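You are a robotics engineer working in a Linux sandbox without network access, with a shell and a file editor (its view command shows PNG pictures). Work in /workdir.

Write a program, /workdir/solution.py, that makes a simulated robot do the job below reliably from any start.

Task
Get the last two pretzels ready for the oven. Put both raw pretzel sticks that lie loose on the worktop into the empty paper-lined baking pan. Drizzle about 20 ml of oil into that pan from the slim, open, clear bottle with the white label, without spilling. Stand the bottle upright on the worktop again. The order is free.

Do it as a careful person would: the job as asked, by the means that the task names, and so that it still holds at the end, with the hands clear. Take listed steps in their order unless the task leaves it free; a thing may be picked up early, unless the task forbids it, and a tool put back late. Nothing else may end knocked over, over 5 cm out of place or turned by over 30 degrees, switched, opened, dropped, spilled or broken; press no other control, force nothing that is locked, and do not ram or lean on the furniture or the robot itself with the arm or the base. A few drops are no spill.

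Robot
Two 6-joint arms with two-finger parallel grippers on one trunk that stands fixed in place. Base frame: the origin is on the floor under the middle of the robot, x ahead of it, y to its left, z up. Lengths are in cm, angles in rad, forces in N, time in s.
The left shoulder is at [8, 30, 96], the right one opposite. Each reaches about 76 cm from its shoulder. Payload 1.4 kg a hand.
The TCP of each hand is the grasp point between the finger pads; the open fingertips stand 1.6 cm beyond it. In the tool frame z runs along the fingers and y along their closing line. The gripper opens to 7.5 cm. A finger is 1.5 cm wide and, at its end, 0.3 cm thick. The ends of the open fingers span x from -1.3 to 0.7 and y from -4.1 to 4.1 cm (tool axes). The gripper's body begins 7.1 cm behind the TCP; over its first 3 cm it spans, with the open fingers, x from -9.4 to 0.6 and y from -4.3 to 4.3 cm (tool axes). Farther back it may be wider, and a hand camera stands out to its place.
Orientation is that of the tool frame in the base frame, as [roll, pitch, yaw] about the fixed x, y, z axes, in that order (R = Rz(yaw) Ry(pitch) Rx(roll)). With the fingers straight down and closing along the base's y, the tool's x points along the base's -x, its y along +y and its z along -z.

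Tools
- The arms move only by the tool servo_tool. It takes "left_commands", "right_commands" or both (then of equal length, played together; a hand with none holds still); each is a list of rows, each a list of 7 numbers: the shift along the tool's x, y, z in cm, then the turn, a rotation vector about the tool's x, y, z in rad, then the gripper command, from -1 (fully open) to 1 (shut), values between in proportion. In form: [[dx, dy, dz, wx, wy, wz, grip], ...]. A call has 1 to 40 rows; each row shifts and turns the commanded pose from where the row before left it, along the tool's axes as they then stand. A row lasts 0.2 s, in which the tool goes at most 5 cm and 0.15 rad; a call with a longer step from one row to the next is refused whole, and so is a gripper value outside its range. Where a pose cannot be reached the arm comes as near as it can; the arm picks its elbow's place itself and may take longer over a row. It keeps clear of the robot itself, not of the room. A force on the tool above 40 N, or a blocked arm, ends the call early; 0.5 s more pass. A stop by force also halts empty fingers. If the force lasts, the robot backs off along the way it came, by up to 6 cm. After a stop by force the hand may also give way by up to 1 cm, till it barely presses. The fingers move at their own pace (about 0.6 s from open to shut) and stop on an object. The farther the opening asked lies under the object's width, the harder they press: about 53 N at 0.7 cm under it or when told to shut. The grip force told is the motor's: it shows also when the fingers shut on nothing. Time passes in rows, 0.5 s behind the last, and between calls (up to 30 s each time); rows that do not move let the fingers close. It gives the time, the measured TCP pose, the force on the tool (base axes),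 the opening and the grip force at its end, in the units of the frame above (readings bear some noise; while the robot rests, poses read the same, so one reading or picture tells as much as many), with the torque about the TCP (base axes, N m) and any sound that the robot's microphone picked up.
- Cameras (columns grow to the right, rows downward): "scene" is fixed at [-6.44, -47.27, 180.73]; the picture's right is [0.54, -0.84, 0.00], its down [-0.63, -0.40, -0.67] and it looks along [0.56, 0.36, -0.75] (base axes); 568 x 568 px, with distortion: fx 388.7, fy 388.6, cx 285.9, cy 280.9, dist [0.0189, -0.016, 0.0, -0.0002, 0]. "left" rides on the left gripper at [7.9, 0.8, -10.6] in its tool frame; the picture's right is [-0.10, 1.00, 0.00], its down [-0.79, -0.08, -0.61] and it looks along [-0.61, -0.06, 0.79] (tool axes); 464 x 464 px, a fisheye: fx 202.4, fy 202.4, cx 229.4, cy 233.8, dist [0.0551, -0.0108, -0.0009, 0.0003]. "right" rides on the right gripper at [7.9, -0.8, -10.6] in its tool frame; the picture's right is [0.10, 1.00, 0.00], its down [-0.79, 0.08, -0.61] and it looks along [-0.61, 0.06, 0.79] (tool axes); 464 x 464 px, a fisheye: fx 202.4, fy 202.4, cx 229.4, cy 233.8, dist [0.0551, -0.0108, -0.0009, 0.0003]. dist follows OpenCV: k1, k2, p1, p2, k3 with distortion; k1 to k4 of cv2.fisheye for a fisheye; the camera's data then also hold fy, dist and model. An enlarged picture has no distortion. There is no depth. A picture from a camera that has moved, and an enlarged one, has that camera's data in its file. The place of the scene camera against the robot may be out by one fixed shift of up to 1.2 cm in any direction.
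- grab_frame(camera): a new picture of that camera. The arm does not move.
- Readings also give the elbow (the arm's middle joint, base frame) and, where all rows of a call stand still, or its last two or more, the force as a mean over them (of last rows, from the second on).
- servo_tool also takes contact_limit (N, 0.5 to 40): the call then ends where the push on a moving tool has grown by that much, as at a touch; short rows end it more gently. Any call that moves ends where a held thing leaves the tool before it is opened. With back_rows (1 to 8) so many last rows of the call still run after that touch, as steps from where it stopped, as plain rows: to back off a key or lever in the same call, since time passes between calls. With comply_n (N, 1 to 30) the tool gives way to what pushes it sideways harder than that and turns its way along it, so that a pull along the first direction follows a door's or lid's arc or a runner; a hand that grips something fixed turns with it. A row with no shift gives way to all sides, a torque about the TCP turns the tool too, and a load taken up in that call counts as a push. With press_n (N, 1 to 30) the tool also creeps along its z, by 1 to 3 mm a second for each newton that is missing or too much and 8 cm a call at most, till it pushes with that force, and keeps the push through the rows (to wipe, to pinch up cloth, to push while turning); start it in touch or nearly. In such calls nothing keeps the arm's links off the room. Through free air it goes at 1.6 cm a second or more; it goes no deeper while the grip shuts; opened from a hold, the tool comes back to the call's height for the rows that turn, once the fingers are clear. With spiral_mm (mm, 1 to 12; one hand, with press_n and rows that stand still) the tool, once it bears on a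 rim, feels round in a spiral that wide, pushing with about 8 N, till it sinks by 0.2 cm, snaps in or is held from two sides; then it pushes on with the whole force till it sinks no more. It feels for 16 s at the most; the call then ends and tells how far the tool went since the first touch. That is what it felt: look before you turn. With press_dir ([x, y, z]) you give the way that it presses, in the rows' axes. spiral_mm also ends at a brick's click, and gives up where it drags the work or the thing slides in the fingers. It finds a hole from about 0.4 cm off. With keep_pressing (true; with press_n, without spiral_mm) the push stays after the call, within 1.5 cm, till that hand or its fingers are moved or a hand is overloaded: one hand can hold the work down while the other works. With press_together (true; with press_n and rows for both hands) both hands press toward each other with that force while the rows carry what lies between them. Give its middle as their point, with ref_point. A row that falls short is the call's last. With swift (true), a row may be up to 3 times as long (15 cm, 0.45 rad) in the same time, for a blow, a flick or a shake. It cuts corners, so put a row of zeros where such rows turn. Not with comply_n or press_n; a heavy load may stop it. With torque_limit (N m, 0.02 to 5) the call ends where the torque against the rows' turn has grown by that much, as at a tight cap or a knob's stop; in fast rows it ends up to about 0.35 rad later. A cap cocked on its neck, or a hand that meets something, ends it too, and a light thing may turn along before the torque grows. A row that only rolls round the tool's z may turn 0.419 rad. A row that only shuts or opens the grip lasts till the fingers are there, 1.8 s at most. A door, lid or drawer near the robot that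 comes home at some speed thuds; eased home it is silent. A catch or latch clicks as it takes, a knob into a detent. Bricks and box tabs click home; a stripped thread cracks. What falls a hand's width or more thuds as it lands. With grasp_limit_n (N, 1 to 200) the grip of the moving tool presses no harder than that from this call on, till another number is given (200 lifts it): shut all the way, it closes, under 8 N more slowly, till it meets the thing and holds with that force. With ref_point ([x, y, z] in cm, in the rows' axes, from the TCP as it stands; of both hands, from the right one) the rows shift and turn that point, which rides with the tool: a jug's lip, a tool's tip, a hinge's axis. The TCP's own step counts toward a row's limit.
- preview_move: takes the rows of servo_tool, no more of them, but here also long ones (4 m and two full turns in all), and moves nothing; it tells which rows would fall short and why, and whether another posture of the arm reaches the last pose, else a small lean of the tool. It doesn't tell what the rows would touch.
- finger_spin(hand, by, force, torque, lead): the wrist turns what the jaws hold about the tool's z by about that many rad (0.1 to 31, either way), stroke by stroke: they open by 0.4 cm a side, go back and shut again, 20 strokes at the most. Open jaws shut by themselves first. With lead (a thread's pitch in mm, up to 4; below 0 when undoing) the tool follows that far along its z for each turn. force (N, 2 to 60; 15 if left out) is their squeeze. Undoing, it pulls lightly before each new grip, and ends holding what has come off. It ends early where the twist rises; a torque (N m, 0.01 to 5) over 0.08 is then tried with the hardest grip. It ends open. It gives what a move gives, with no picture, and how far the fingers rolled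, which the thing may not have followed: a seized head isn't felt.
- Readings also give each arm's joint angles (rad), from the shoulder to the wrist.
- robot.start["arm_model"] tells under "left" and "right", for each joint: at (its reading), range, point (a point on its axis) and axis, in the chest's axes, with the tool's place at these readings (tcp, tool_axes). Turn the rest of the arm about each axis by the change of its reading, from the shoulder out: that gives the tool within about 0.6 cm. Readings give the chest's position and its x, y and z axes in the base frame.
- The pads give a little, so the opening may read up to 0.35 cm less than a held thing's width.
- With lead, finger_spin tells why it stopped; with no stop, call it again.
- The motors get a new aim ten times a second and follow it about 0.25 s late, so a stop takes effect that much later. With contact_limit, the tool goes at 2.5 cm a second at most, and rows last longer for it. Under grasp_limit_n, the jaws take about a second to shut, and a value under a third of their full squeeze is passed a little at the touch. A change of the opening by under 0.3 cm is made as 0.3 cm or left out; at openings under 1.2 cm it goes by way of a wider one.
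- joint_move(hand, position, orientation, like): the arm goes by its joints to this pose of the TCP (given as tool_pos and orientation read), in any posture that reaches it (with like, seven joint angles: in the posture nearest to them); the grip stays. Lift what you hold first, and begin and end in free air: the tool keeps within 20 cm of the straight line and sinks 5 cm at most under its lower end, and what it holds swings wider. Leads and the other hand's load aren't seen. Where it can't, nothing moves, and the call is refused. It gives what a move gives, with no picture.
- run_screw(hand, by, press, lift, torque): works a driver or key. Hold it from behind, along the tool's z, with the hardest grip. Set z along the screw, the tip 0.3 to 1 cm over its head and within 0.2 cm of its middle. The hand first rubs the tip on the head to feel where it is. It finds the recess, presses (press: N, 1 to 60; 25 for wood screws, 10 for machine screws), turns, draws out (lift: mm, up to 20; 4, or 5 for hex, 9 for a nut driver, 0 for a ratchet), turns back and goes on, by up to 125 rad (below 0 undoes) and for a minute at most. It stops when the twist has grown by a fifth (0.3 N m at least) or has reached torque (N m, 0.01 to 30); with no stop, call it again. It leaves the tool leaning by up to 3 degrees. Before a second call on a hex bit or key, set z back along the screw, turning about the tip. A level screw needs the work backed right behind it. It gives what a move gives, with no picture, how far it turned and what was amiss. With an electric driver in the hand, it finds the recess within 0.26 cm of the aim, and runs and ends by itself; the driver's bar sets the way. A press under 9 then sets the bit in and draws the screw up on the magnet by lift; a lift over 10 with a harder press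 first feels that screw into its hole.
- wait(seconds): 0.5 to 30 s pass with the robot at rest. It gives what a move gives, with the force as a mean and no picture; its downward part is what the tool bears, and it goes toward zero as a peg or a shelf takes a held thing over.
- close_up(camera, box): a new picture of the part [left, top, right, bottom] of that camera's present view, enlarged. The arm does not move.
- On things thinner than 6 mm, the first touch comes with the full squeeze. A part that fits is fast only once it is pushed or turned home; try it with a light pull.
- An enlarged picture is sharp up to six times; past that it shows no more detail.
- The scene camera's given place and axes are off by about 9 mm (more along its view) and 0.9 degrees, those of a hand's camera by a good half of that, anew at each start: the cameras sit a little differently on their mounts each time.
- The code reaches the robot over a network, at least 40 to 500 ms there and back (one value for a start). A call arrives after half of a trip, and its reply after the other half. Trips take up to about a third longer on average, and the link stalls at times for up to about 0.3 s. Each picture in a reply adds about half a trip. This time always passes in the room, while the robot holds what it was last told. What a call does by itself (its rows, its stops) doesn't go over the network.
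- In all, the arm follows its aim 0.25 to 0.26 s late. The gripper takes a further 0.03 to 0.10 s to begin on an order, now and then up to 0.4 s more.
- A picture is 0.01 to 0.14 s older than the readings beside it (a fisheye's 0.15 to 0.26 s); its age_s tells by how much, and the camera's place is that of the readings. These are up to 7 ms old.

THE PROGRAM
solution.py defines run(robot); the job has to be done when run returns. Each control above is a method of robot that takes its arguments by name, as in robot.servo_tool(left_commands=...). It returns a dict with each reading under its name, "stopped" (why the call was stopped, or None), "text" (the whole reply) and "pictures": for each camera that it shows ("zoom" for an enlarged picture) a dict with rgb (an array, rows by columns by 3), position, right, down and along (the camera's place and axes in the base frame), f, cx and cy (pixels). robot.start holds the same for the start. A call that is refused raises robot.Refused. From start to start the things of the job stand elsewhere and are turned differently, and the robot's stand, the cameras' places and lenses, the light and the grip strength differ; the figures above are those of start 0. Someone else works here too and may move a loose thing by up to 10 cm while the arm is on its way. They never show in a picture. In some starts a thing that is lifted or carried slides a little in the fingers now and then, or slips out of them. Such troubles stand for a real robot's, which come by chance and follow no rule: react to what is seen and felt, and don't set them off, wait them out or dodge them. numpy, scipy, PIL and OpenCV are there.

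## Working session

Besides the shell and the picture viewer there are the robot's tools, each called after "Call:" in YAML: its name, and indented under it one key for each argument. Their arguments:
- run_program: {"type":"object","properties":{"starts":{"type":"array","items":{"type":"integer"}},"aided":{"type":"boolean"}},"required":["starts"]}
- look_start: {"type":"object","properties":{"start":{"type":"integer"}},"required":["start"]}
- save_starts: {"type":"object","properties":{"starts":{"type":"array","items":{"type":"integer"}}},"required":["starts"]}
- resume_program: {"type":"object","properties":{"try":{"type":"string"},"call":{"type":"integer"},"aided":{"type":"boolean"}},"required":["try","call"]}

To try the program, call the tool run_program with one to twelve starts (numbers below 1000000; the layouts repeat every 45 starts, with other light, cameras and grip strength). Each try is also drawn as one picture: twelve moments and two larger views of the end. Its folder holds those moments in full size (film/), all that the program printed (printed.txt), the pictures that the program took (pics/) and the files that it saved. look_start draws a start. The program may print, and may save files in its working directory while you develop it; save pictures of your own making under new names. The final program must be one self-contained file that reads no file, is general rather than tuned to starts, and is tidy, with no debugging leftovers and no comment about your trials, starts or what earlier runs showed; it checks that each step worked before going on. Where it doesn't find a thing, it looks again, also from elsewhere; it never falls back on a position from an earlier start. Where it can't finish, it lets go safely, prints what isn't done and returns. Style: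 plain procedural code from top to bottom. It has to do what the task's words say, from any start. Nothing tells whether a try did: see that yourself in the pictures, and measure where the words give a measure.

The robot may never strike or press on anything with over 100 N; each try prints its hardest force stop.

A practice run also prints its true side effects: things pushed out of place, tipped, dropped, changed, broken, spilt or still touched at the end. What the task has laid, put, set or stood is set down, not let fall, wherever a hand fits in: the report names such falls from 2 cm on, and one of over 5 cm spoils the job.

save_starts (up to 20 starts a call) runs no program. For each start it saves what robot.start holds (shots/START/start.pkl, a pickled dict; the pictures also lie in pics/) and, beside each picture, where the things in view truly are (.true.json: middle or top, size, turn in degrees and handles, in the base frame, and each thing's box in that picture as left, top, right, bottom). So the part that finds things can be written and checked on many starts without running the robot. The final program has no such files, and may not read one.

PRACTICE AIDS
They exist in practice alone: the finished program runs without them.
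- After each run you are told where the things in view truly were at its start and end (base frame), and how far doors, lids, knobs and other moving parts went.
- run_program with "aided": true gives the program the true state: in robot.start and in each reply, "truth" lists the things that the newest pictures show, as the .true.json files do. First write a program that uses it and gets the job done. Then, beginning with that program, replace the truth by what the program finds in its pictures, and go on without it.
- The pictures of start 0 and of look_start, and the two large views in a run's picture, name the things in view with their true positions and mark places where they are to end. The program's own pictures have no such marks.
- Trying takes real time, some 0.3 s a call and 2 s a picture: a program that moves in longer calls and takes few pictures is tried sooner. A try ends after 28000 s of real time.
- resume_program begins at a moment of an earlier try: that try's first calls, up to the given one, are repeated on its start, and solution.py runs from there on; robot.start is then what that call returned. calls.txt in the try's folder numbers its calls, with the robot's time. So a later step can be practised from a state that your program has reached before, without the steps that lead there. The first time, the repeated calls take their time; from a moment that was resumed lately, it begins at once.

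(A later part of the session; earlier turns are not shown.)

```bash
cd /workdir; cat src/d_plan.py src/e_move.py
```

```text
# ---------------------------------------------------------------- planning

def pinch(place, angle, lean, cant):
    """The tool astride a stick, fingertips on the worktop: leaning along the stick, canted across it."""
    axes = turn(along(cant, heading(angle))) @ pointing(angle, np.pi / 2 - lean)
    tips = np.array([[x, y, 1.6] for x in (-0.8, 0.7) for y in (-2.0, 2.0)])
    height = WORKTOP - (axes[..., 2, :] @ tips.T).min(-1)
    middle = place * [1, 1, 0] + PINCH_AHEAD * heading(angle) + STICK_MIDDLE * UP
    return pose(middle + along((height - STICK_MIDDLE) / axes[..., 2, 2], axes[..., 2]), axes)


def ahead_of(poses):
    return unit(np.cross(poses[..., :3, 1], UP))


def lean_of(poses):
    return np.arcsin(dot(poses[..., :3, 2], ahead_of(poses)))


def laying(low, share=0.0):
    """The tool's arc down to this pose, about the stick's longer end, which lands first and mustn't shove the paper."""
    flat = 9 * DEG
    slope = flat + 63 * DEG * (1 - share)
    arc = along(np.cos(slope) - np.cos(flat), ahead_of(low)) + along(np.sin(slope) - np.sin(flat), UP)
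    return shifted(low, LONG_END * arc)


def stick_points(middle, angle):
    return middle[..., None, :] + along(np.linspace(-STICK_HALF, STICK_HALF, 7), heading(angle)[..., None, :])


def rim_gap(pan, points):
    return (PAN_FLOOR_HALF - np.abs(in_pan_axes(pan, points))).min(-1)


def stick_gap(points, sticks):
    gaps = np.full(points.shape[:-1], 30.0)
    for stick in sticks:
        gaps = np.minimum(gaps, length((points[..., None, :] - stick.points)[..., :2]).min(-1))
    return gaps


def strain(hand, poses):
    """A cost for canted fingers and for a nearly straight elbow, with which the arm is least exact."""
    return (poses[..., 2, 1] / 0.25) ** 2 + 3 * np.maximum(0, 0.9 - joints(hand, poses)[..., 2])


def backed(poses, height):
    """The tool lifted within the plane midway between its fingers."""
    up = UP - poses[2, 1] * poses[:3, 1]
    return shifted(poses, height * up / up[2])


def raised(hand, low, pan, bottle, height=HOVER_HEIGHT):
    """The pose lifted to the height, the fingers swung outward as little as the arm needs."""
    hinge = np.cross(heading(bearing(low[:3, 3] - arm_base(hand))), UP)
    options = pose(np.append(low[:2, 3], height), turn(along(np.arange(0, 55, 3) * DEG, hinge)) @ low[:3, :3])
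    return options[fits(hand, options, pan, bottle).argmax()]


def workable(hand, low, pan, bottle):
    """Whether the arm reaches these poses and can lift the tool straight off them."""
    return fits(hand, low, pan, bottle) & fits(hand, shifted(low, 4 * UP), slack=0.07)


def pinches(hand, stick, pan, bottle):
    """The poses in which the hand can take the stick."""
    flip, lean, cant = combinations([0, np.pi], np.arange(-24, 49, 6) * DEG, np.arange(-36, 37, 3) * DEG)
    poses = pinch(stick.middle, stick.angle + flip, lean, cant)
    return poses[workable(hand, poses, pan, bottle)]


def berths(pan, laid):
    """Places for a stick in the pan, with a cost for lying askew, near the rim or near laid sticks."""
    u, v, yaw = combinations(np.arange(-12, 12.1, 1.5), np.arange(-7.5, 7.6, 1.5), np.arange(0, 180, 15) * DEG)
    middle, angle = carried(pan, np.column_stack([u, v, 0 * u])), yaw + bearing(pan[:3, 0])
    points = stick_points(middle, angle)
    rim = rim_gap(pan, points).min(-1)
    cost = (0.6 * np.maximum(0, 4.5 - rim) ** 2 + crowding(stick_gap(points, laid).min(-1))
            + 0.3 * np.abs(np.sin(2 * yaw)))
    room = (rim > 1.8) & (cost < 10)
    return middle[room], angle[room], cost[room]


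def crowding(gap):
    return 0.5 * np.maximum(0, 8 - gap) ** 2 + 100 * (gap < 4)


def transfers(hand, takes, places, pan, bottle):
    """For each place in the pan: the least cost, and the poses for taking a stick and laying it there."""
    middle, angle, cost = places
    flip, dip = combinations([0, np.pi], np.arange(86, 35, -5) * DEG)
    angle = angle[:, None] + flip
    fingers = pointing(bearing(middle - arm_base(hand))[:, None], dip)[..., 2]
    lean = np.arcsin(dot(fingers, heading(angle)))
    cant = np.arctan2(dot(fingers, heading(angle + np.pi / 2)), -fingers[..., 2])
    lays = pinch(middle[:, None], angle, lean, cant)
    good = workable(hand, shifted(lays, STICK_DROP * UP), pan, bottle) & (np.abs(cant) < 38 * DEG)
    good &= fits(hand, laying(lays), pan, bottle, 0.07)
    if not good.any() or not len(takes):
        return np.full(len(middle), np.inf), lays[:, 0], lays[:, 0]
    slant = np.abs(lean[good][:, None] - lean_of(takes))
    twist = np.abs(joints(hand, lays[good])[:, None, 5] - joints(hand, takes)[:, 5])
    pairs = strain(hand, takes) + 0.6 * strain(hand, lays[good])[:, None] + (slant / (13 * DEG)) ** 2 + 0.6 * twist
    total, take = np.full(good.shape, np.inf), np.zeros(good.shape, int)
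    total[good], take[good] = pairs.min(1), pairs.argmin(1)
    best = np.arange(len(middle)), total.argmin(1)
    return cost + total[best], takes[take[best]], lays[best]


def plan_sticks(loose, laid, pan, bottle):
    """The hand for the first loose stick, and the place to keep free for the second; or None."""
    places = berths(pan, laid)
    costs = [np.array([transfers(hand, pinches(hand, stick, pan, bottle), places, pan, bottle)[0] for hand in SIDE])
             for stick in loose]
    if not np.isfinite(costs[0]).any():
        return None
    first, kept = costs[0].min(0).argmin(), []
    if len(loose) > 1 and np.isfinite(costs[1]).any():
        points = stick_points(*places[:2])
        gaps = np.array([length(points[:, :, None] - each).min((1, 2)) for each in points])
        total = costs[0].min(0)[:, None] + costs[1].min(0) + crowding(gaps)
        first, second = np.unravel_index(total.argmin(), total.shape)
        kept = [SimpleNamespace(points=points[second])]
    return list(SIDE)[costs[0][:, first].argmin()], kept


def plan_transfer(hand, takes, others, pan, bottle):
    """The best of these poses for taking a stick, and the pose for laying it down; or None."""
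    cost, take, lay = transfers(hand, takes, berths(pan, others), pan, bottle)
    return (take[cost.argmin()], lay[cost.argmin()]) if np.isfinite(cost).any() else None


def side_grasp(foot, azimuth, dip):
    """The tool around the label, so high that its camera sees the band of oil from just above."""
    return pose(foot + along(3.9 + 7.9 * np.cos(dip) - 10.6 * np.sin(dip), UP), pointing(azimuth, dip))


def stood_off(grasp, back):
    """The tool drawn back level from the bottle, and raised once the fingers are clear of it."""
    back = np.asarray(back, float)
    return shifted(grasp, along(-back, heading(bearing(grasp[:3, 2]))) + along(0.7 * np.maximum(0, back - 6), UP))


def lifted(hand, grasp, height):
    """The tool lifted, and drawn back as far as it takes to keep the elbow bent."""
    options = shifted(grasp, height * (UP - along(np.linspace(0, 0.7, 8), heading(bearing(grasp[:3, 2])))))
    return options[np.append(joints(hand, options)[:-1, 2] > 0.85, True).argmax()]


def pouring(spout, tilt):
    """Poses of the bottle, tilted toward the spout's spot and just clear of the pan."""
    toward = heading(spout.azimuth + spout.side * 70 * DEG)
    sine, cosine = np.sin(tilt), np.cos(tilt)
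    foot = spout.spot - along(BOTTLE_HEIGHT * sine + 12 * cosine ** 2, toward)
    foot[..., 2] = spout.spot[2] + BOTTLE_LIFT + BOTTLE_RADIUS * sine - np.minimum(0, 17 * cosine)
    return pose(foot, turn(along(tilt, np.cross(UP, toward))) @ turn(spout.azimuth * UP))


def plan_spout(hand, held, pan, laid, sides=(-1, 1)):
    """Where and from which side to pour with the bottle held so in the hand, or None."""
    u, v = combinations(np.arange(-8, 8.1, 2), np.arange(-4, 4.1, 2))
    spots = carried(pan, np.column_stack([u, v, 0 * u]))
    merit = (np.minimum(rim_gap(pan, spots), 10.5) + 0.5 * np.minimum(stick_gap(spots, laid), 6)
             - 0.02 * length(spots - arm_base(hand)))
    tilts = np.append(np.array([0, 25, 50, 70, 90]) * DEG, MOST_TILT)
    for side, least_bend in zip(*combinations(np.array(sides) * SIDE[hand], [0.9, 0.0])):
        for spot in spots[np.argsort(-merit)]:
            for skew in np.array([-12, -22, -2, -32, 8, 18]) * DEG:
                spout = SimpleNamespace(spot=spot, side=side, azimuth=bearing(spot - arm_base(hand)) + side * skew)
                way = pouring(spout, tilts) @ np.linalg.inv(held)
                if fits(hand, way, pan, slack=0.13).all() and joints(hand, way)[:, 2].min() > least_bend:
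                    return spout
    return None


def plan_side_grasp(foot, pan, laid):
    """Hand, azimuth and dip for taking the bottle so that it can be poured from, or None."""
    choices = []
    for hand in SIDE:
        for skew, dip in zip(*combinations(np.arange(-50, 51, 10) * DEG, np.arange(20, 4, -5) * DEG)):
            azimuth = bearing(foot - arm_base(hand)) + skew
            grasp = side_grasp(foot, azimuth, dip)
            way = np.concatenate([stood_off(grasp, [-0.5, 3, 6, 9, STAND_OFF]), [lifted(hand, grasp, BOTTLE_LIFT)]])
            if fits(hand, way, pan).all():
                near_pan = max(0, 11 + rim_gap(pan, carried(way[:3], [[7.9, 0, -10.6]])).max())
                cost = abs(skew) / 0.26 - dip / 0.09 + length(foot - arm_base(hand)) / 10 + near_pan / 2
                choices.append((cost + 3 * strain(hand, way[0]), hand, azimuth, dip))
    for _, hand, azimuth, dip in sorted(choices):
        if plan_spout(hand, np.linalg.inv(side_grasp(foot, azimuth, dip)) @ pose(foot, turn(azimuth * UP)), pan, laid):
            return hand, azimuth, dip
    return None


def plan_route(hand, start, goal, pan, bottle):
    """Rows from start to goal: direct if that is clear, else drawn in and raised on the way."""
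    first, last = (lookout(hand, bearing(p[:3, 3] - arm_base(hand))) for p in (start, goal))
    for stops in ([], [last], [first], [first, last]):
        stops = [start] + stops + [goal]
        path = np.concatenate([swung(hand, a, b) for a, b in zip(stops, stops[1:])])
        between = (length(path[:, :3, 3] - start[:3, 3]) > 3) & (length(path[:, :3, 3] - goal[:3, 3]) > 3)
        clear = fits(hand, path, pan, bottle, 0.0) & (path[:, 2, 3] > min(start[2, 3], goal[2, 3]) - 1.5)
        if clear[between].all():
            break
    return path


# ---------------------------------------------------------------- moving and looking

def order(job, control, **arguments):
    reply = getattr(job.robot, control)(**arguments)
    if "left_tool_pos" in reply:
        job.reading = reply
    return reply


def tool(job, hand):
    axes = Rotation.from_euler("xyz", job.reading[hand + "_orientation"]).as_matrix()
    return pose(np.array(job.reading[hand + "_tool_pos"], float), axes)


def is_at(job, hand, goal):
    now = tool(job, hand)
    return length(now[:3, 3] - goal[:3, 3]) < 3 and length(turn_between(now, goal)) < 0.2


def follow(job, paths, **options):
    """Lead the hands through their poses, one a row, and say whether they got to the end."""
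    paths = {hand: [tool(job, hand), *straight(tool(job, hand), path[0]), *path[1:]] for hand, path in paths.items()}
    count = max(len(path) for path in paths.values()) - 1
    paths = {hand: path + path[-1:] * (count + 1 - len(path)) for hand, path in paths.items()}
    for first in range(0, count, 40):
        rows = {}
        for hand, path in paths.items():
            grip = 1 - 2 * job.opening[hand] / FULL_OPENING
            rows[hand + "_commands"] = [np.hstack([(b - a)[:3, 3] @ a[:3, :3], turn_between(a, b), grip]).tolist()
                                        for a, b in zip(path[first:first + 40], path[first + 1:])]
        try:
            stopped = order(job, "servo_tool", **rows, **options)["stopped"]
        except job.robot.Refused:
            return False
        if stopped or not all(is_at(job, hand, path[min(first + 40, count)]) for hand, path in paths.items()):
            return False
    return True


def lost_bottle(job):
    """Whether a hand that is to hold the bottle has shut on something else, or on nothing."""
    shut = [hand for hand in SIDE if job.opening[hand] == 0]
    return any(abs(job.reading[hand + "_opening"] - 2 * BOTTLE_RADIUS) > 0.7 for hand in shut)


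def persist(job, paths):
    """Follow paths(), taking them up anew where an arm only fell short or the held thing shifted."""
    for _ in range(3):
        if follow(job, paths()):
            return True
        if lost_bottle(job) or job.reading["stopped"] and "left the tool" not in job.reading["stopped"]:
            break
    return False


def glide(job, hand, goal, step=3.0):
    return persist(job, lambda: {hand: straight(tool(job, hand), goal, step)})


def travel(job, goals):
    """Bring the hands to their goals by clear routes."""
    return persist(job, lambda: {hand: plan_route(hand, tool(job, hand), goal, job.pan, job.bottle)
                                 for hand, goal in goals.items()})


def set_opening(job, hand, opening, rows=1, **options):
    job.opening[hand] = opening
    return follow(job, {hand: [tool(job, hand)] * rows}, **options)


def touch_down(job, hand, force, rows, direction):
    """Sink until the hand, or what it holds, bears lightly on what is under it."""
    now = tool(job, hand)
    follow(job, {hand: [now] * rows}, press_n=force, press_dir=(unit(direction) @ now[:3, :3]).tolist())


def rise(job):
    """Both hands go straight up, clear of the worktop's edge, and on to a lookout."""
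    paths = {}
    for hand in SIDE:
        now = tool(job, hand)
        azimuth = bearing(now[:3, 3] - arm_base(hand))
        up = pose(np.append(now[:2, 3], max(now[2, 3], WORKTOP + 13)), pointing(azimuth, 70 * DEG))
        paths[hand] = np.concatenate([straight(now, up), swung(hand, up, lookout(hand, azimuth))])
    follow(job, paths)


def facing(hand, place, offset=0.0, inward=45 * DEG):
    """The lookout toward the place, turned by the offset, and not too far toward the other arm."""
    toward = SIDE[hand] * (bearing(place - arm_base(hand)) + offset)
    return lookout(hand, SIDE[hand] * np.clip(toward, -inward, 55 * DEG))


def facing_pan(job, hand, offset, inward=45 * DEG):
    place = np.array([60, 15 * SIDE[hand], WORKTOP]) if job.pan is None else job.pan[:3, 3]
    return facing(hand, place, offset, inward)


def other(hand):
    return "left" if hand == "right" else "right"


def make_room(job, hand):
    """The other arm keeps out of the way, and watches the pan."""
    travel(job, {other(hand): facing_pan(job, other(hand), -SIDE[hand] * 25 * DEG, 20 * DEG)})


def look(job, camera, box=None):
    """A new picture, or an enlarged part of the view, with the camera's place corrected for its mount."""
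    if box is None:
        picture = order(job, "grab_frame", camera=camera)["pictures"][camera]
    else:
        picture = order(job, "close_up", camera=camera, box=box)["pictures"]["zoom"]
    shift = job.mount.get(camera, np.zeros(3))
    if camera in SIDE:
        shift = tool(job, camera)[:3, :3] @ shift
    return dict(picture, camera=camera, position=picture["position"] - shift)


def box_around(picture, point, radius):
    size = len(picture["rgb"])
    half = np.clip(radius * picture["f"] / length(point - picture["position"]), size / 12, size / 3)
    middle = np.clip(project(picture, point)[0], [half, half + size / 15], size - half)
    return np.concatenate([middle - half, middle + half]).astype(int).tolist()
```

```bash
cd /workdir; cat src/a_geo.py src/b_vis.py
```

```text
"""Lay two raw pretzel sticks in the lined pan, drizzle 20 ml of oil into it, stand the bottle back.

Lengths are in cm, angles in rad, volumes in ml. A pose is a 4 x 4 matrix in the base frame.
"""
from types import SimpleNamespace

import cv2
import numpy as np
from scipy.spatial.transform import Rotation

UP = np.array([0.0, 0.0, 1.0])
DEG = np.pi / 180

# The things of the job
WORKTOP = 91.8
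OIL_WANTED = 20.0
PAPER_HALF = np.array([20.0, 13.5])
PAN_FLOOR_HALF = np.array([17.5, 12.0])
PAPER_EDGE = WORKTOP + 2.0
STICK_HALF = 7.8
STICK_MIDDLE = WORKTOP + 1.3
BOTTLE_RADIUS, BOTTLE_HEIGHT = 3.12, 20.7
LABEL_LOW, LABEL_HIGH = 1.87, 10.4
BORE_AT, BORE = [0.1, 0.62, 12.9, 18.8, 20.7], [2.58, 2.97, 2.97, 1.05, 1.05]

# The arms: swing, shoulder, elbow, wrist pitch, wrist yaw, roll
SIDE = {"left": 1, "right": -1}
UPPER_ARM, FOREARM, WRIST_LINK, ELBOW_OFFSET = 26.4, 25.23, 7.35, 0.24
WRIST_TO_TCP = np.array([4.43, 0.0, 16.78])
JOINT_LOW = np.array([-2.5, -1.536, 0.3, -1.536, -1.536, -2.06])
JOINT_HIGH = np.array([2.5, 2.06, 3.054, 1.536, 1.536, 2.06])
FULL_OPENING = 7.5

# The ways of working
VIEWS = np.array([(15, -10), (0, -35), (35, 10), (-15, -55), (55, -20)]) * DEG
HOVER_HEIGHT, CARRY_HEIGHT, STICK_DROP = WORKTOP + 12, WORKTOP + 15.5, 0.8
PINCH_AHEAD, LONG_END = 1.0, 8.4
ASTRIDE, BESIDE, PINCHED, RELEASED = 5.4, 3.4, 0.9, 4.2
DOUGH_GRIP, BOTTLE_GRIP = 2.5, 30
STAND_OFF, BOTTLE_LIFT = 12.0, 5.5
PLUMB_TILTS, GAUGE_TILTS, MOST_TILT = np.array([62, 75]) * DEG, np.array([80, 74, 68, 62]) * DEG, 104 * DEG
PORTION_TIME, TILT_NOISE = 3.0, 0.2 * DEG


# ---------------------------------------------------------------- geometry

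def length(v):
    return np.linalg.norm(v, axis=-1)


def unit(v):
    return v / length(v)[..., None]


def dot(a, b):
    return (a * b).sum(-1)


def along(amount, direction):
    return np.asarray(amount, float)[..., None] * direction


def heading(angle):
    return np.stack([np.cos(angle), np.sin(angle), np.zeros_like(angle)], -1)


def bearing(v):
    return np.arctan2(v[..., 1], v[..., 0])


def wrapped(angle, period=2 * np.pi):
    return (angle + period / 2) % period - period / 2


def combinations(*ranges):
    return [a.ravel() for a in np.meshgrid(*ranges, indexing="ij")]


def turn(vector):
    """Rotation matrices for rotation vectors."""
    return Rotation.from_rotvec(vector.reshape(-1, 3)).as_matrix().reshape(vector.shape + (3,))


def turn_between(a, b):
    """The rotation vector, in the axes of pose a, that leads to pose b."""
    return Rotation.from_matrix(a[:3, :3].T @ b[:3, :3]).as_rotvec()


def pose(place, axes):
    result = np.zeros(np.broadcast_shapes(place.shape[:-1], axes.shape[:-2]) + (4, 4))
    result[..., :3, :3], result[..., :3, 3], result[..., 3, 3] = axes, place, 1
    return result


def shifted(poses, shift):
    return pose(poses[..., :3, 3] + shift, poses[..., :3, :3])


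def carried(poses, points):
    """Where points that ride with the poses lie in the base frame."""
    return poses[..., None, :3, 3] + np.asarray(points, float) @ np.swapaxes(poses[..., :3, :3], -1, -2)


def pointing(azimuth, dip):
    """Tool axes with the fingers dipped below the horizon and closing level."""
    azimuth, dip = np.broadcast_arrays(azimuth, dip)
    z = along(np.cos(dip), heading(azimuth)) - along(np.sin(dip), UP)
    y = heading(azimuth + np.pi / 2)
    return np.stack([np.cross(y, z), y, z], -1)


def in_pan_axes(pan, points):
    return (points - pan[:3, 3]) @ pan[:3, :2]


# ---------------------------------------------------------------- the arms

def arm_base(hand):
    return np.array([6.0, 30.0 * SIDE[hand], 96.0])


def within_reach(points, spare=0):
    return np.minimum(*(length(points - arm_base(hand)) for hand in SIDE)) < 72 + spare


def joints(hand, poses):
    """Joint angles for tool poses; NaN where a pose is out of reach."""
    wrist = poses[..., :3, 3] - poses[..., :3, :3] @ WRIST_TO_TCP - arm_base(hand)
    x, z = poses[..., :3, 0], poses[..., :3, 2]
    swing = bearing(wrist)
    out = heading(swing)
    yaw = np.arcsin(np.clip(dot(z, np.cross(UP, out)), -1, 1))
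    slope = np.arctan2(dot(z, out), z[..., 2]) % (2 * np.pi)
    far = length(wrist[..., :2]) - 2 - WRIST_LINK * np.sin(slope)
    high = wrist[..., 2] - WRIST_LINK * np.cos(slope)
    cosine = (far ** 2 + high ** 2 - UPPER_ARM ** 2 - FOREARM ** 2) / (2 * UPPER_ARM * FOREARM)
    bend = np.arccos(np.where(np.abs(cosine) < 1, cosine, np.nan))
    shoulder = np.arctan2(far, high) - np.arctan2(FOREARM * np.sin(bend), UPPER_ARM + FOREARM * cosine)
    elbow = bend + ELBOW_OFFSET
    unrolled = along(np.cos(slope), out) - along(np.sin(slope), UP)
    roll = np.arctan2(dot(np.cross(unrolled, x), z), dot(unrolled, x))
    return np.stack([swing, shoulder, elbow, slope - shoulder - elbow, yaw, roll], -1)


def skeleton(hand, angles):
    """Elbow, end of the forearm, wrist and tool pose for joint angles."""
    swing, shoulder, bend, pitch, yaw, roll = np.moveaxis(angles, -1, 0)
    out = heading(swing)

    def link(slope):
        return along(np.sin(slope), out) + along(np.cos(slope), UP)

    slope = shoulder + bend + pitch
    elbow = arm_base(hand) + 2 * out + UPPER_ARM * link(shoulder)
    forearm = elbow + FOREARM * link(shoulder + bend - ELBOW_OFFSET)
    wrist = forearm + WRIST_LINK * link(slope)
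    z = along(np.cos(yaw), link(slope)) + along(np.sin(yaw), np.cross(UP, out))
    unrolled = link(slope + np.pi / 2)
    x = along(np.cos(roll), unrolled) + along(np.sin(roll), np.cross(z, unrolled))
    axes = np.stack([x, np.cross(z, x), z], -1)
    return elbow, forearm, wrist, pose(wrist + axes @ WRIST_TO_TCP, axes)


def body_balls(hand, poses):
    """Centres and radii of balls that cover the hand camera, the gripper's body and the arm."""
    elbow, forearm, wrist, _ = skeleton(hand, joints(hand, poses))
    corners = [[x, y, z] for x in (-9.4, 0.6) for y in (-4.3, 4.3) for z in (-7.1, -10.1)]
    on_hand = carried(poses, [[7.9, 0.8 * SIDE[hand], -10.6], [-4.4, 0, -12]] + corners)
    on_arm = np.stack([wrist, forearm, (2 * forearm + elbow) / 3, (forearm + 2 * elbow) / 3], -2)
    return np.concatenate([on_hand, on_arm], -2), np.array([1.8, 3.6] + [0.4] * 8 + [5, 5, 3.5, 3.5])


def post_gap(points, foot, height):
    """Distance of points from an upright line."""
    return length(points - foot - along(np.clip(points[..., 2] - foot[2], 0, height), UP))


def fits(hand, poses, pan=None, bottle=None, slack=0.1):
    """Whether the arm reaches each pose, clear of the worktop, itself, the pan and the bottle."""
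    angles = joints(hand, poses)
    good = ((angles > JOINT_LOW + slack) & (angles < JOINT_HIGH - slack)).all(-1)
    balls, radii = body_balls(hand, poses)
    ground = WORKTOP + 1.0
    if pan is not None:
        over = (np.abs(in_pan_axes(pan, balls)) < PAPER_HALF + radii[:, None] + 2).all(-1)
        ground = np.where(over, PAPER_EDGE + 1.8, ground)
    good &= (balls[..., 2] - radii > ground).all(-1)
    good &= (post_gap(balls[..., :11, :], arm_base(hand), 6) - radii[:11] > 6).all(-1)
    if bottle is not None:
        good &= (post_gap(balls, bottle, BOTTLE_HEIGHT - 3) - radii > BOTTLE_RADIUS + 3).all(-1)
        good &= post_gap(poses[..., :3, 3], bottle, BOTTLE_HEIGHT - 3) > BOTTLE_RADIUS + 5
    return good


def eased(count):
    return (1 - np.cos(np.pi * np.arange(1, count + 1) / count)) / 2


def timed(curve, step=4.0, twist=0.12):
    """One pose a row along curve(0..1), starting and ending softly."""
    coarse = curve(np.linspace(0, 1, 21))
    pace = max(max(length(b[:3, 3] - a[:3, 3]) / step, length(turn_between(a, b)) / twist)
               for a, b in zip(coarse, coarse[1:]))
    return curve(eased(max(1, int(np.ceil(32 * pace)))))


def straight(a, b, step=4.0):
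    shift, twist = b[:3, 3] - a[:3, 3], turn_between(a, b)
    return timed(lambda s: pose(a[:3, 3] + along(s, shift), a[:3, :3] @ turn(along(s, twist))), step)


def swung(hand, a, b):
    """The way from a to b on which all joints turn evenly."""
    first, last = joints(hand, a), joints(hand, b)
    if np.isnan(first + last).any():
        return straight(a, b)
    return timed(lambda s: skeleton(hand, first + along(s, last - first))[3])


def lookout(hand, azimuth):
    """A high, drawn-in pose from which the hand camera overlooks the worktop."""
    return pose(arm_base(hand) + 22 * heading(azimuth) + 23.5 * UP, pointing(azimuth, 40 * DEG))


# ---------------------------------------------------------------- pictures

def camera_pose(picture):
    axes = np.column_stack([picture["right"], picture["down"], picture["along"]])
    return pose(np.asarray(picture["position"], float), axes)


def project(picture, points):
    """Pixels of base frame points, and whether they fall within the picture."""
    camera = camera_pose(picture)
    x, y, z = np.moveaxis((points - camera[:3, 3]) @ camera[:3, :3], -1, 0)
    k = picture.get("dist")
    if picture.get("model") == "fisheye":
        radius = np.hypot(x, y) + 1e-9
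        angle = np.arctan2(radius, z)
        scale = angle * np.polyval([k[3], k[2], k[1], k[0], 1], angle ** 2) / radius
        x, y, seen = x * scale, y * scale, angle < 1.03
    else:
        x, y = x / np.maximum(z, 1e-3), y / np.maximum(z, 1e-3)
        square = x * x + y * y
        seen = (z > 0) & (square < 2)
        if k is not None:
            scale = np.polyval([k[4], k[1], k[0], 1], np.minimum(square, 2))
            x, y = x * scale, y * scale
    pixels = np.stack([picture["f"] * x + picture["cx"], picture.get("fy", picture["f"]) * y + picture["cy"]], -1)
    return pixels, seen & (pixels > 1).all(-1) & (pixels < np.array(picture["rgb"].shape[1::-1]) - 2).all(-1)


def sample(picture, image, points):
    """The image's values at a table of base frame points, and whether they are in view."""
    pixels, seen = project(picture, points)
    return cv2.remap(image, np.clip(pixels, -1, 4000).astype(np.float32), None, cv2.INTER_LINEAR), seen


def log_colours(picture, blur, erase=0):
    """Log colours, so that differences don't depend on the light; dark print up to erase px is removed."""
    image = np.log(picture["rgb"].astype(np.float32) + 12)
    if erase > 1:
        image = cv2.morphologyEx(image, cv2.MORPH_CLOSE, disc(erase))
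    return cv2.GaussianBlur(image, (0, 0), blur)


def disc(size):
    return cv2.getStructuringElement(cv2.MORPH_ELLIPSE, (int(size) | 1,) * 2)


def yellow(colours):
    return (colours[..., 0] + colours[..., 1]) / 2 - colours[..., 2]


def pink(colours):
    """Sets the paper apart from the worktop, in warm light as in cold."""
    return colours[..., 0] - 1.6 * colours[..., 1] + 0.6 * colours[..., 2]


def ground_grid(height, cell):
    x, y = np.meshgrid(np.arange(15, 95, cell), np.arange(-85, 85, cell), indexing="ij")
    return np.dstack([x, y, np.full_like(x, height)])


def worktop_white(picture, image):
    """The log colour of the pale surfaces around the robot."""
    colours, seen = sample(picture, image, ground_grid(WORKTOP, 2.0)[5:-8])
    colours = colours[seen] if seen.sum() > 20 else image.reshape(-1, 3)
    return np.median(colours[colours[:, 2] >= np.percentile(colours[:, 2], 65)], axis=0)


def search(score, mean, spread, rounds=8, count=300):
    """Climb to the best score by drawing ever closer around the best guesses."""
    random = np.random.default_rng(0)
    mean, cover = np.array(mean, float), np.diag(np.square(spread))
    for _ in range(rounds):
        guesses = random.multivariate_normal(mean, cover, count)
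        guesses[0] = mean
        best = guesses[np.argsort(-score(guesses))[:count // 10]]
        cover = 0.25 * cover + 0.375 * ((best - mean).T @ (best - mean) / len(best) + np.cov(best.T))
        mean = best.mean(0)
    return mean, float(score(mean[None])[0])


def straight_edges(picture):
    """The rays to both ends of each straight edge in a fisheye picture, apart from those of the gripper."""
    grey = cv2.cvtColor(np.sqrt(picture["rgb"] * 255.0).astype(np.uint8), cv2.COLOR_RGB2GRAY)
    ends = cv2.createLineSegmentDetector().detect(grey)[0]
    ends = np.reshape([] if ends is None else ends, (-1, 2, 2)) - [picture["cx"], picture["cy"]]
    flat, angles = ends / [picture["f"], picture["fy"]], np.linspace(0, 1.3, 300)
    angle = np.interp(length(flat), angles * np.polyval([*picture["dist"][::-1], 1], angles ** 2), angles)
    rays = np.dstack([along(np.sin(angle), unit(flat)), np.cos(angle)])
    middle = rays.mean(1)
    keep = (length(rays[:, 0] - rays[:, 1]) > 0.05) & (middle[:, 2] > 0.48)
    keep &= (middle[:, 1] < -0.15) | (np.abs(middle[:, 0]) > 0.62)
    return rays[keep] @ camera_pose(picture)[:3, :3].T


def plumb_line(pictures):
    """The true vertical as a hand's camera sees it, from the room's square edges; and how much edge backs it."""
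    a, b = np.moveaxis(np.concatenate([straight_edges(picture) for picture in pictures]), 1, 0)
    size, normal, middle = length(a - b), unit(np.cross(a, b)), unit(a + b)

    def room(g):
        return turn(g * [1, 1, 0]) @ turn(g * UP)

    def score(g, blur):
        axes = room(g)
        off = ((normal @ axes) ** 2 / np.maximum(1 - (middle @ axes) ** 2, 0.05)).min(-1)
        return np.exp(-0.5 * off / (blur ** 2 + (0.0015 / size) ** 2)) @ size

    guesses = np.column_stack(combinations(np.arange(-8, 9, 2), np.arange(-8, 9, 2), np.arange(-44, 45, 2))) * DEG
    guess, _ = search(lambda g: score(g, 0.015), guesses[score(guesses, 0.025).argmax()], [0.03] * 3, 5, 150)
    guess, support = search(lambda g: score(g, 0.007), guess, [0.01] * 3, 5, 150)
    return room(guess) @ UP, support / len(pictures)


# ---------------------------------------------------------------- finding the pan

def paper_outline(inset):
    """Points along the paper's four sides, in the pan's axes."""
    (a, b), s, t = PAPER_HALF - inset, np.linspace(-17, 17, 10), np.linspace(-10.5, 10.5, 10)
    return np.array([[u, v, 0] for v in (-b, b) for u in s] + [[u, v, 0] for u in (-a, a) for v in t])


def paper_layers(picture):
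    """How pink each pixel is, whether it is pale, and whether it may show paper or worktop at all."""
    image = log_colours(picture, 1.5)
    colours = image - worktop_white(picture, image)
    lit = colours.mean(-1) > -0.6
    tint = np.where(lit, np.maximum(yellow(colours), -0.03), 2).astype(np.float32)
    dough = (cv2.morphologyEx(tint, cv2.MORPH_TOPHAT, np.ones((81, 81))) > 0.11) & (tint < 0.45)
    free = cv2.dilate(dough.astype(np.uint8), disc(5)) == 0
    pale = lit & free & (np.abs(yellow(colours)) < 0.27) & (np.abs(pink(colours)) < 0.11)
    return np.dstack([np.clip(pink(colours), -0.1, 0.1), pale, free]).astype(np.float32)


def paper_score(picture, layers, poses, gap):
    """How well sheets at these poses match an evenly pink patch: in all, and side by side."""
    u, v = combinations(np.linspace(-15, 15, 5), np.linspace(-9, 9, 4))
    face, seen = sample(picture, layers, carried(poses, np.column_stack([u, v, 0 * u])))
    weight = face[..., 1] * seen + 1e-3
    tint = np.average(face[..., 0], 1, weight)[:, None]
    uneven = np.average(np.abs(face[..., 0] - tint), 1, weight)
    foreign = ((face[..., 2] - face[..., 1]) * seen).mean(1)
    inner, seen_in = sample(picture, layers, carried(poses, paper_outline(gap)))
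    outer, seen_out = sample(picture, layers, carried(poses, paper_outline(-gap)))
    paper_in, paper_out = (s[..., 1] * (1 + np.tanh((s[..., 0] - tint + 0.016) / 0.012)) / 2 for s in (inner, outer))
    border = paper_in * (outer[..., 1] - paper_out + 0.4 * (outer[..., 2] - outer[..., 1])) * seen_in * seen_out
    wrong = (inner[..., 1] - paper_in) * seen_in + paper_out * seen_out
    sides = (border - 0.4 * wrong).reshape(len(poses), 4, -1).mean(-1)
    return sides.mean(1) - 0.25 * foreign - 8 * uneven, sides


def find_pan(picture, near=None):
    """The pan's pose (x along its length) and how sure that is, from 0 to 1."""
    layers = paper_layers(picture)
    x, y, yaw = combinations(np.arange(32, 76, 2.5), np.arange(-55, 56, 2.5), np.arange(0, 180, 9) * DEG)
    if near is not None:
        close = np.hypot(x - near[0, 3], y - near[1, 3]) < 15
        close &= np.abs(wrapped(yaw - bearing(near[:3, 0]), np.pi)) < 0.6
        x, y, yaw = x[close], y[close], yaw[close]
    eye = camera_pose(picture)[:3, 3]
    sway = 3 * DEG if picture.get("model") == "fisheye" else 0.7 * DEG

    def placed(g):
        """Sheets at x, y, yaw, as they appear to a camera that is out of level."""
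        out_of_level = turn(np.column_stack([g[:, 3], g[:, 4], 0 * g[:, 0]]))
        middle = np.column_stack([g[:, 0], g[:, 1], np.full(len(g), PAPER_EDGE)]) - eye
        return pose(eye + (out_of_level @ middle[..., None])[..., 0], out_of_level @ turn(along(g[:, 2], UP)))

    def score(g, gap):
        return paper_score(picture, layers, placed(g), gap)[0] - 0.01 * dot(g[:, 3:], g[:, 3:]) / sway ** 2

    guesses = np.column_stack([x, y, yaw, 0 * x, 0 * x])
    scores, fits_found = score(guesses, 3.0), []
    for _ in range(3):
        guess = guesses[scores.argmax()]
        scores[(length(guesses[:, :2] - guess[:2]) < 12) & (np.abs(wrapped(yaw - guess[2], np.pi)) < 0.6)] = -9
        fits_found.append(search(lambda g: score(g, 2.2), guess, [4, 4, 0.1, sway, sway], 7, 200))
    guess, _ = max(fits_found, key=lambda fit: fit[1])
    guess, _ = search(lambda g: score(g, 1.2), guess, [1.5, 1.5, 0.03, sway / 2, sway / 2], 6, 200)
    sure, sides = paper_score(picture, layers, placed(guess[None]), 1.8)
    pinned = min(sides[0, :2].max(), sides[0, 2:].max()) > 0.25
    return pose(np.array([guess[0], guess[1], WORKTOP]), turn(guess[2] * UP)), max(float(sure[0]), 0) * pinned


# ---------------------------------------------------------------- finding the sticks

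def find_dough(picture):
    """Dough-coloured patches on the worktop; "odd" tells how unlike a straight stick each is."""
    cell = 0.4
    image = log_colours(picture, 0.7)
    grid = ground_grid(STICK_MIDDLE, cell)
    colours, seen = sample(picture, image, grid)
    colours = cv2.GaussianBlur(colours - worktop_white(picture, image).astype(np.float32), (0, 0), 0.8)
    lit = seen & (colours.mean(-1) > -0.8)
    tint = np.where(lit, yellow(colours), 2).astype(np.float32)
    excess = np.where(lit, tint - cv2.morphologyEx(tint, cv2.MORPH_OPEN, disc(9 / cell)), 0)
    hue = (colours[..., 0] - colours[..., 1]) / np.maximum(colours[..., 1] - colours[..., 2], 0.01)
    dough = (excess > 0.11) & (tint < 0.85) & (hue < 0.75)
    dough = cv2.morphologyEx(dough.astype(np.uint8), cv2.MORPH_OPEN, disc(1.2 / cell))
    count, labels, stats, _ = cv2.connectedComponentsWithStats(dough)
    patches = []
    for label in range(1, count):
        area = stats[label, cv2.CC_STAT_AREA] * cell ** 2
        if not 8 < area < 160:
            continue
        blob = labels == label
        points = grid[blob]
        direction = np.linalg.eigh(np.cov(points.T))[1][:, -1]
        lengthwise = points @ direction
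        ends = np.percentile(lengthwise, [0.5, 99.5])
        span = ends[1] - ends[0]
        odd = (((span - 2 * STICK_HALF) / 3) ** 2 + ((area / span - 2.9) / 1.2) ** 2
               + ((np.median(excess[blob]) - 0.19) / 0.055) ** 2 + ((np.median(hue[blob]) - 0.38) / 0.12) ** 2)
        patches.append(SimpleNamespace(middle=points[np.abs(lengthwise - ends.mean()) < 2.5].mean(0), area=area,
                                       angle=bearing(direction), points=points[::len(points) // 25], odd=odd))
    return patches
```

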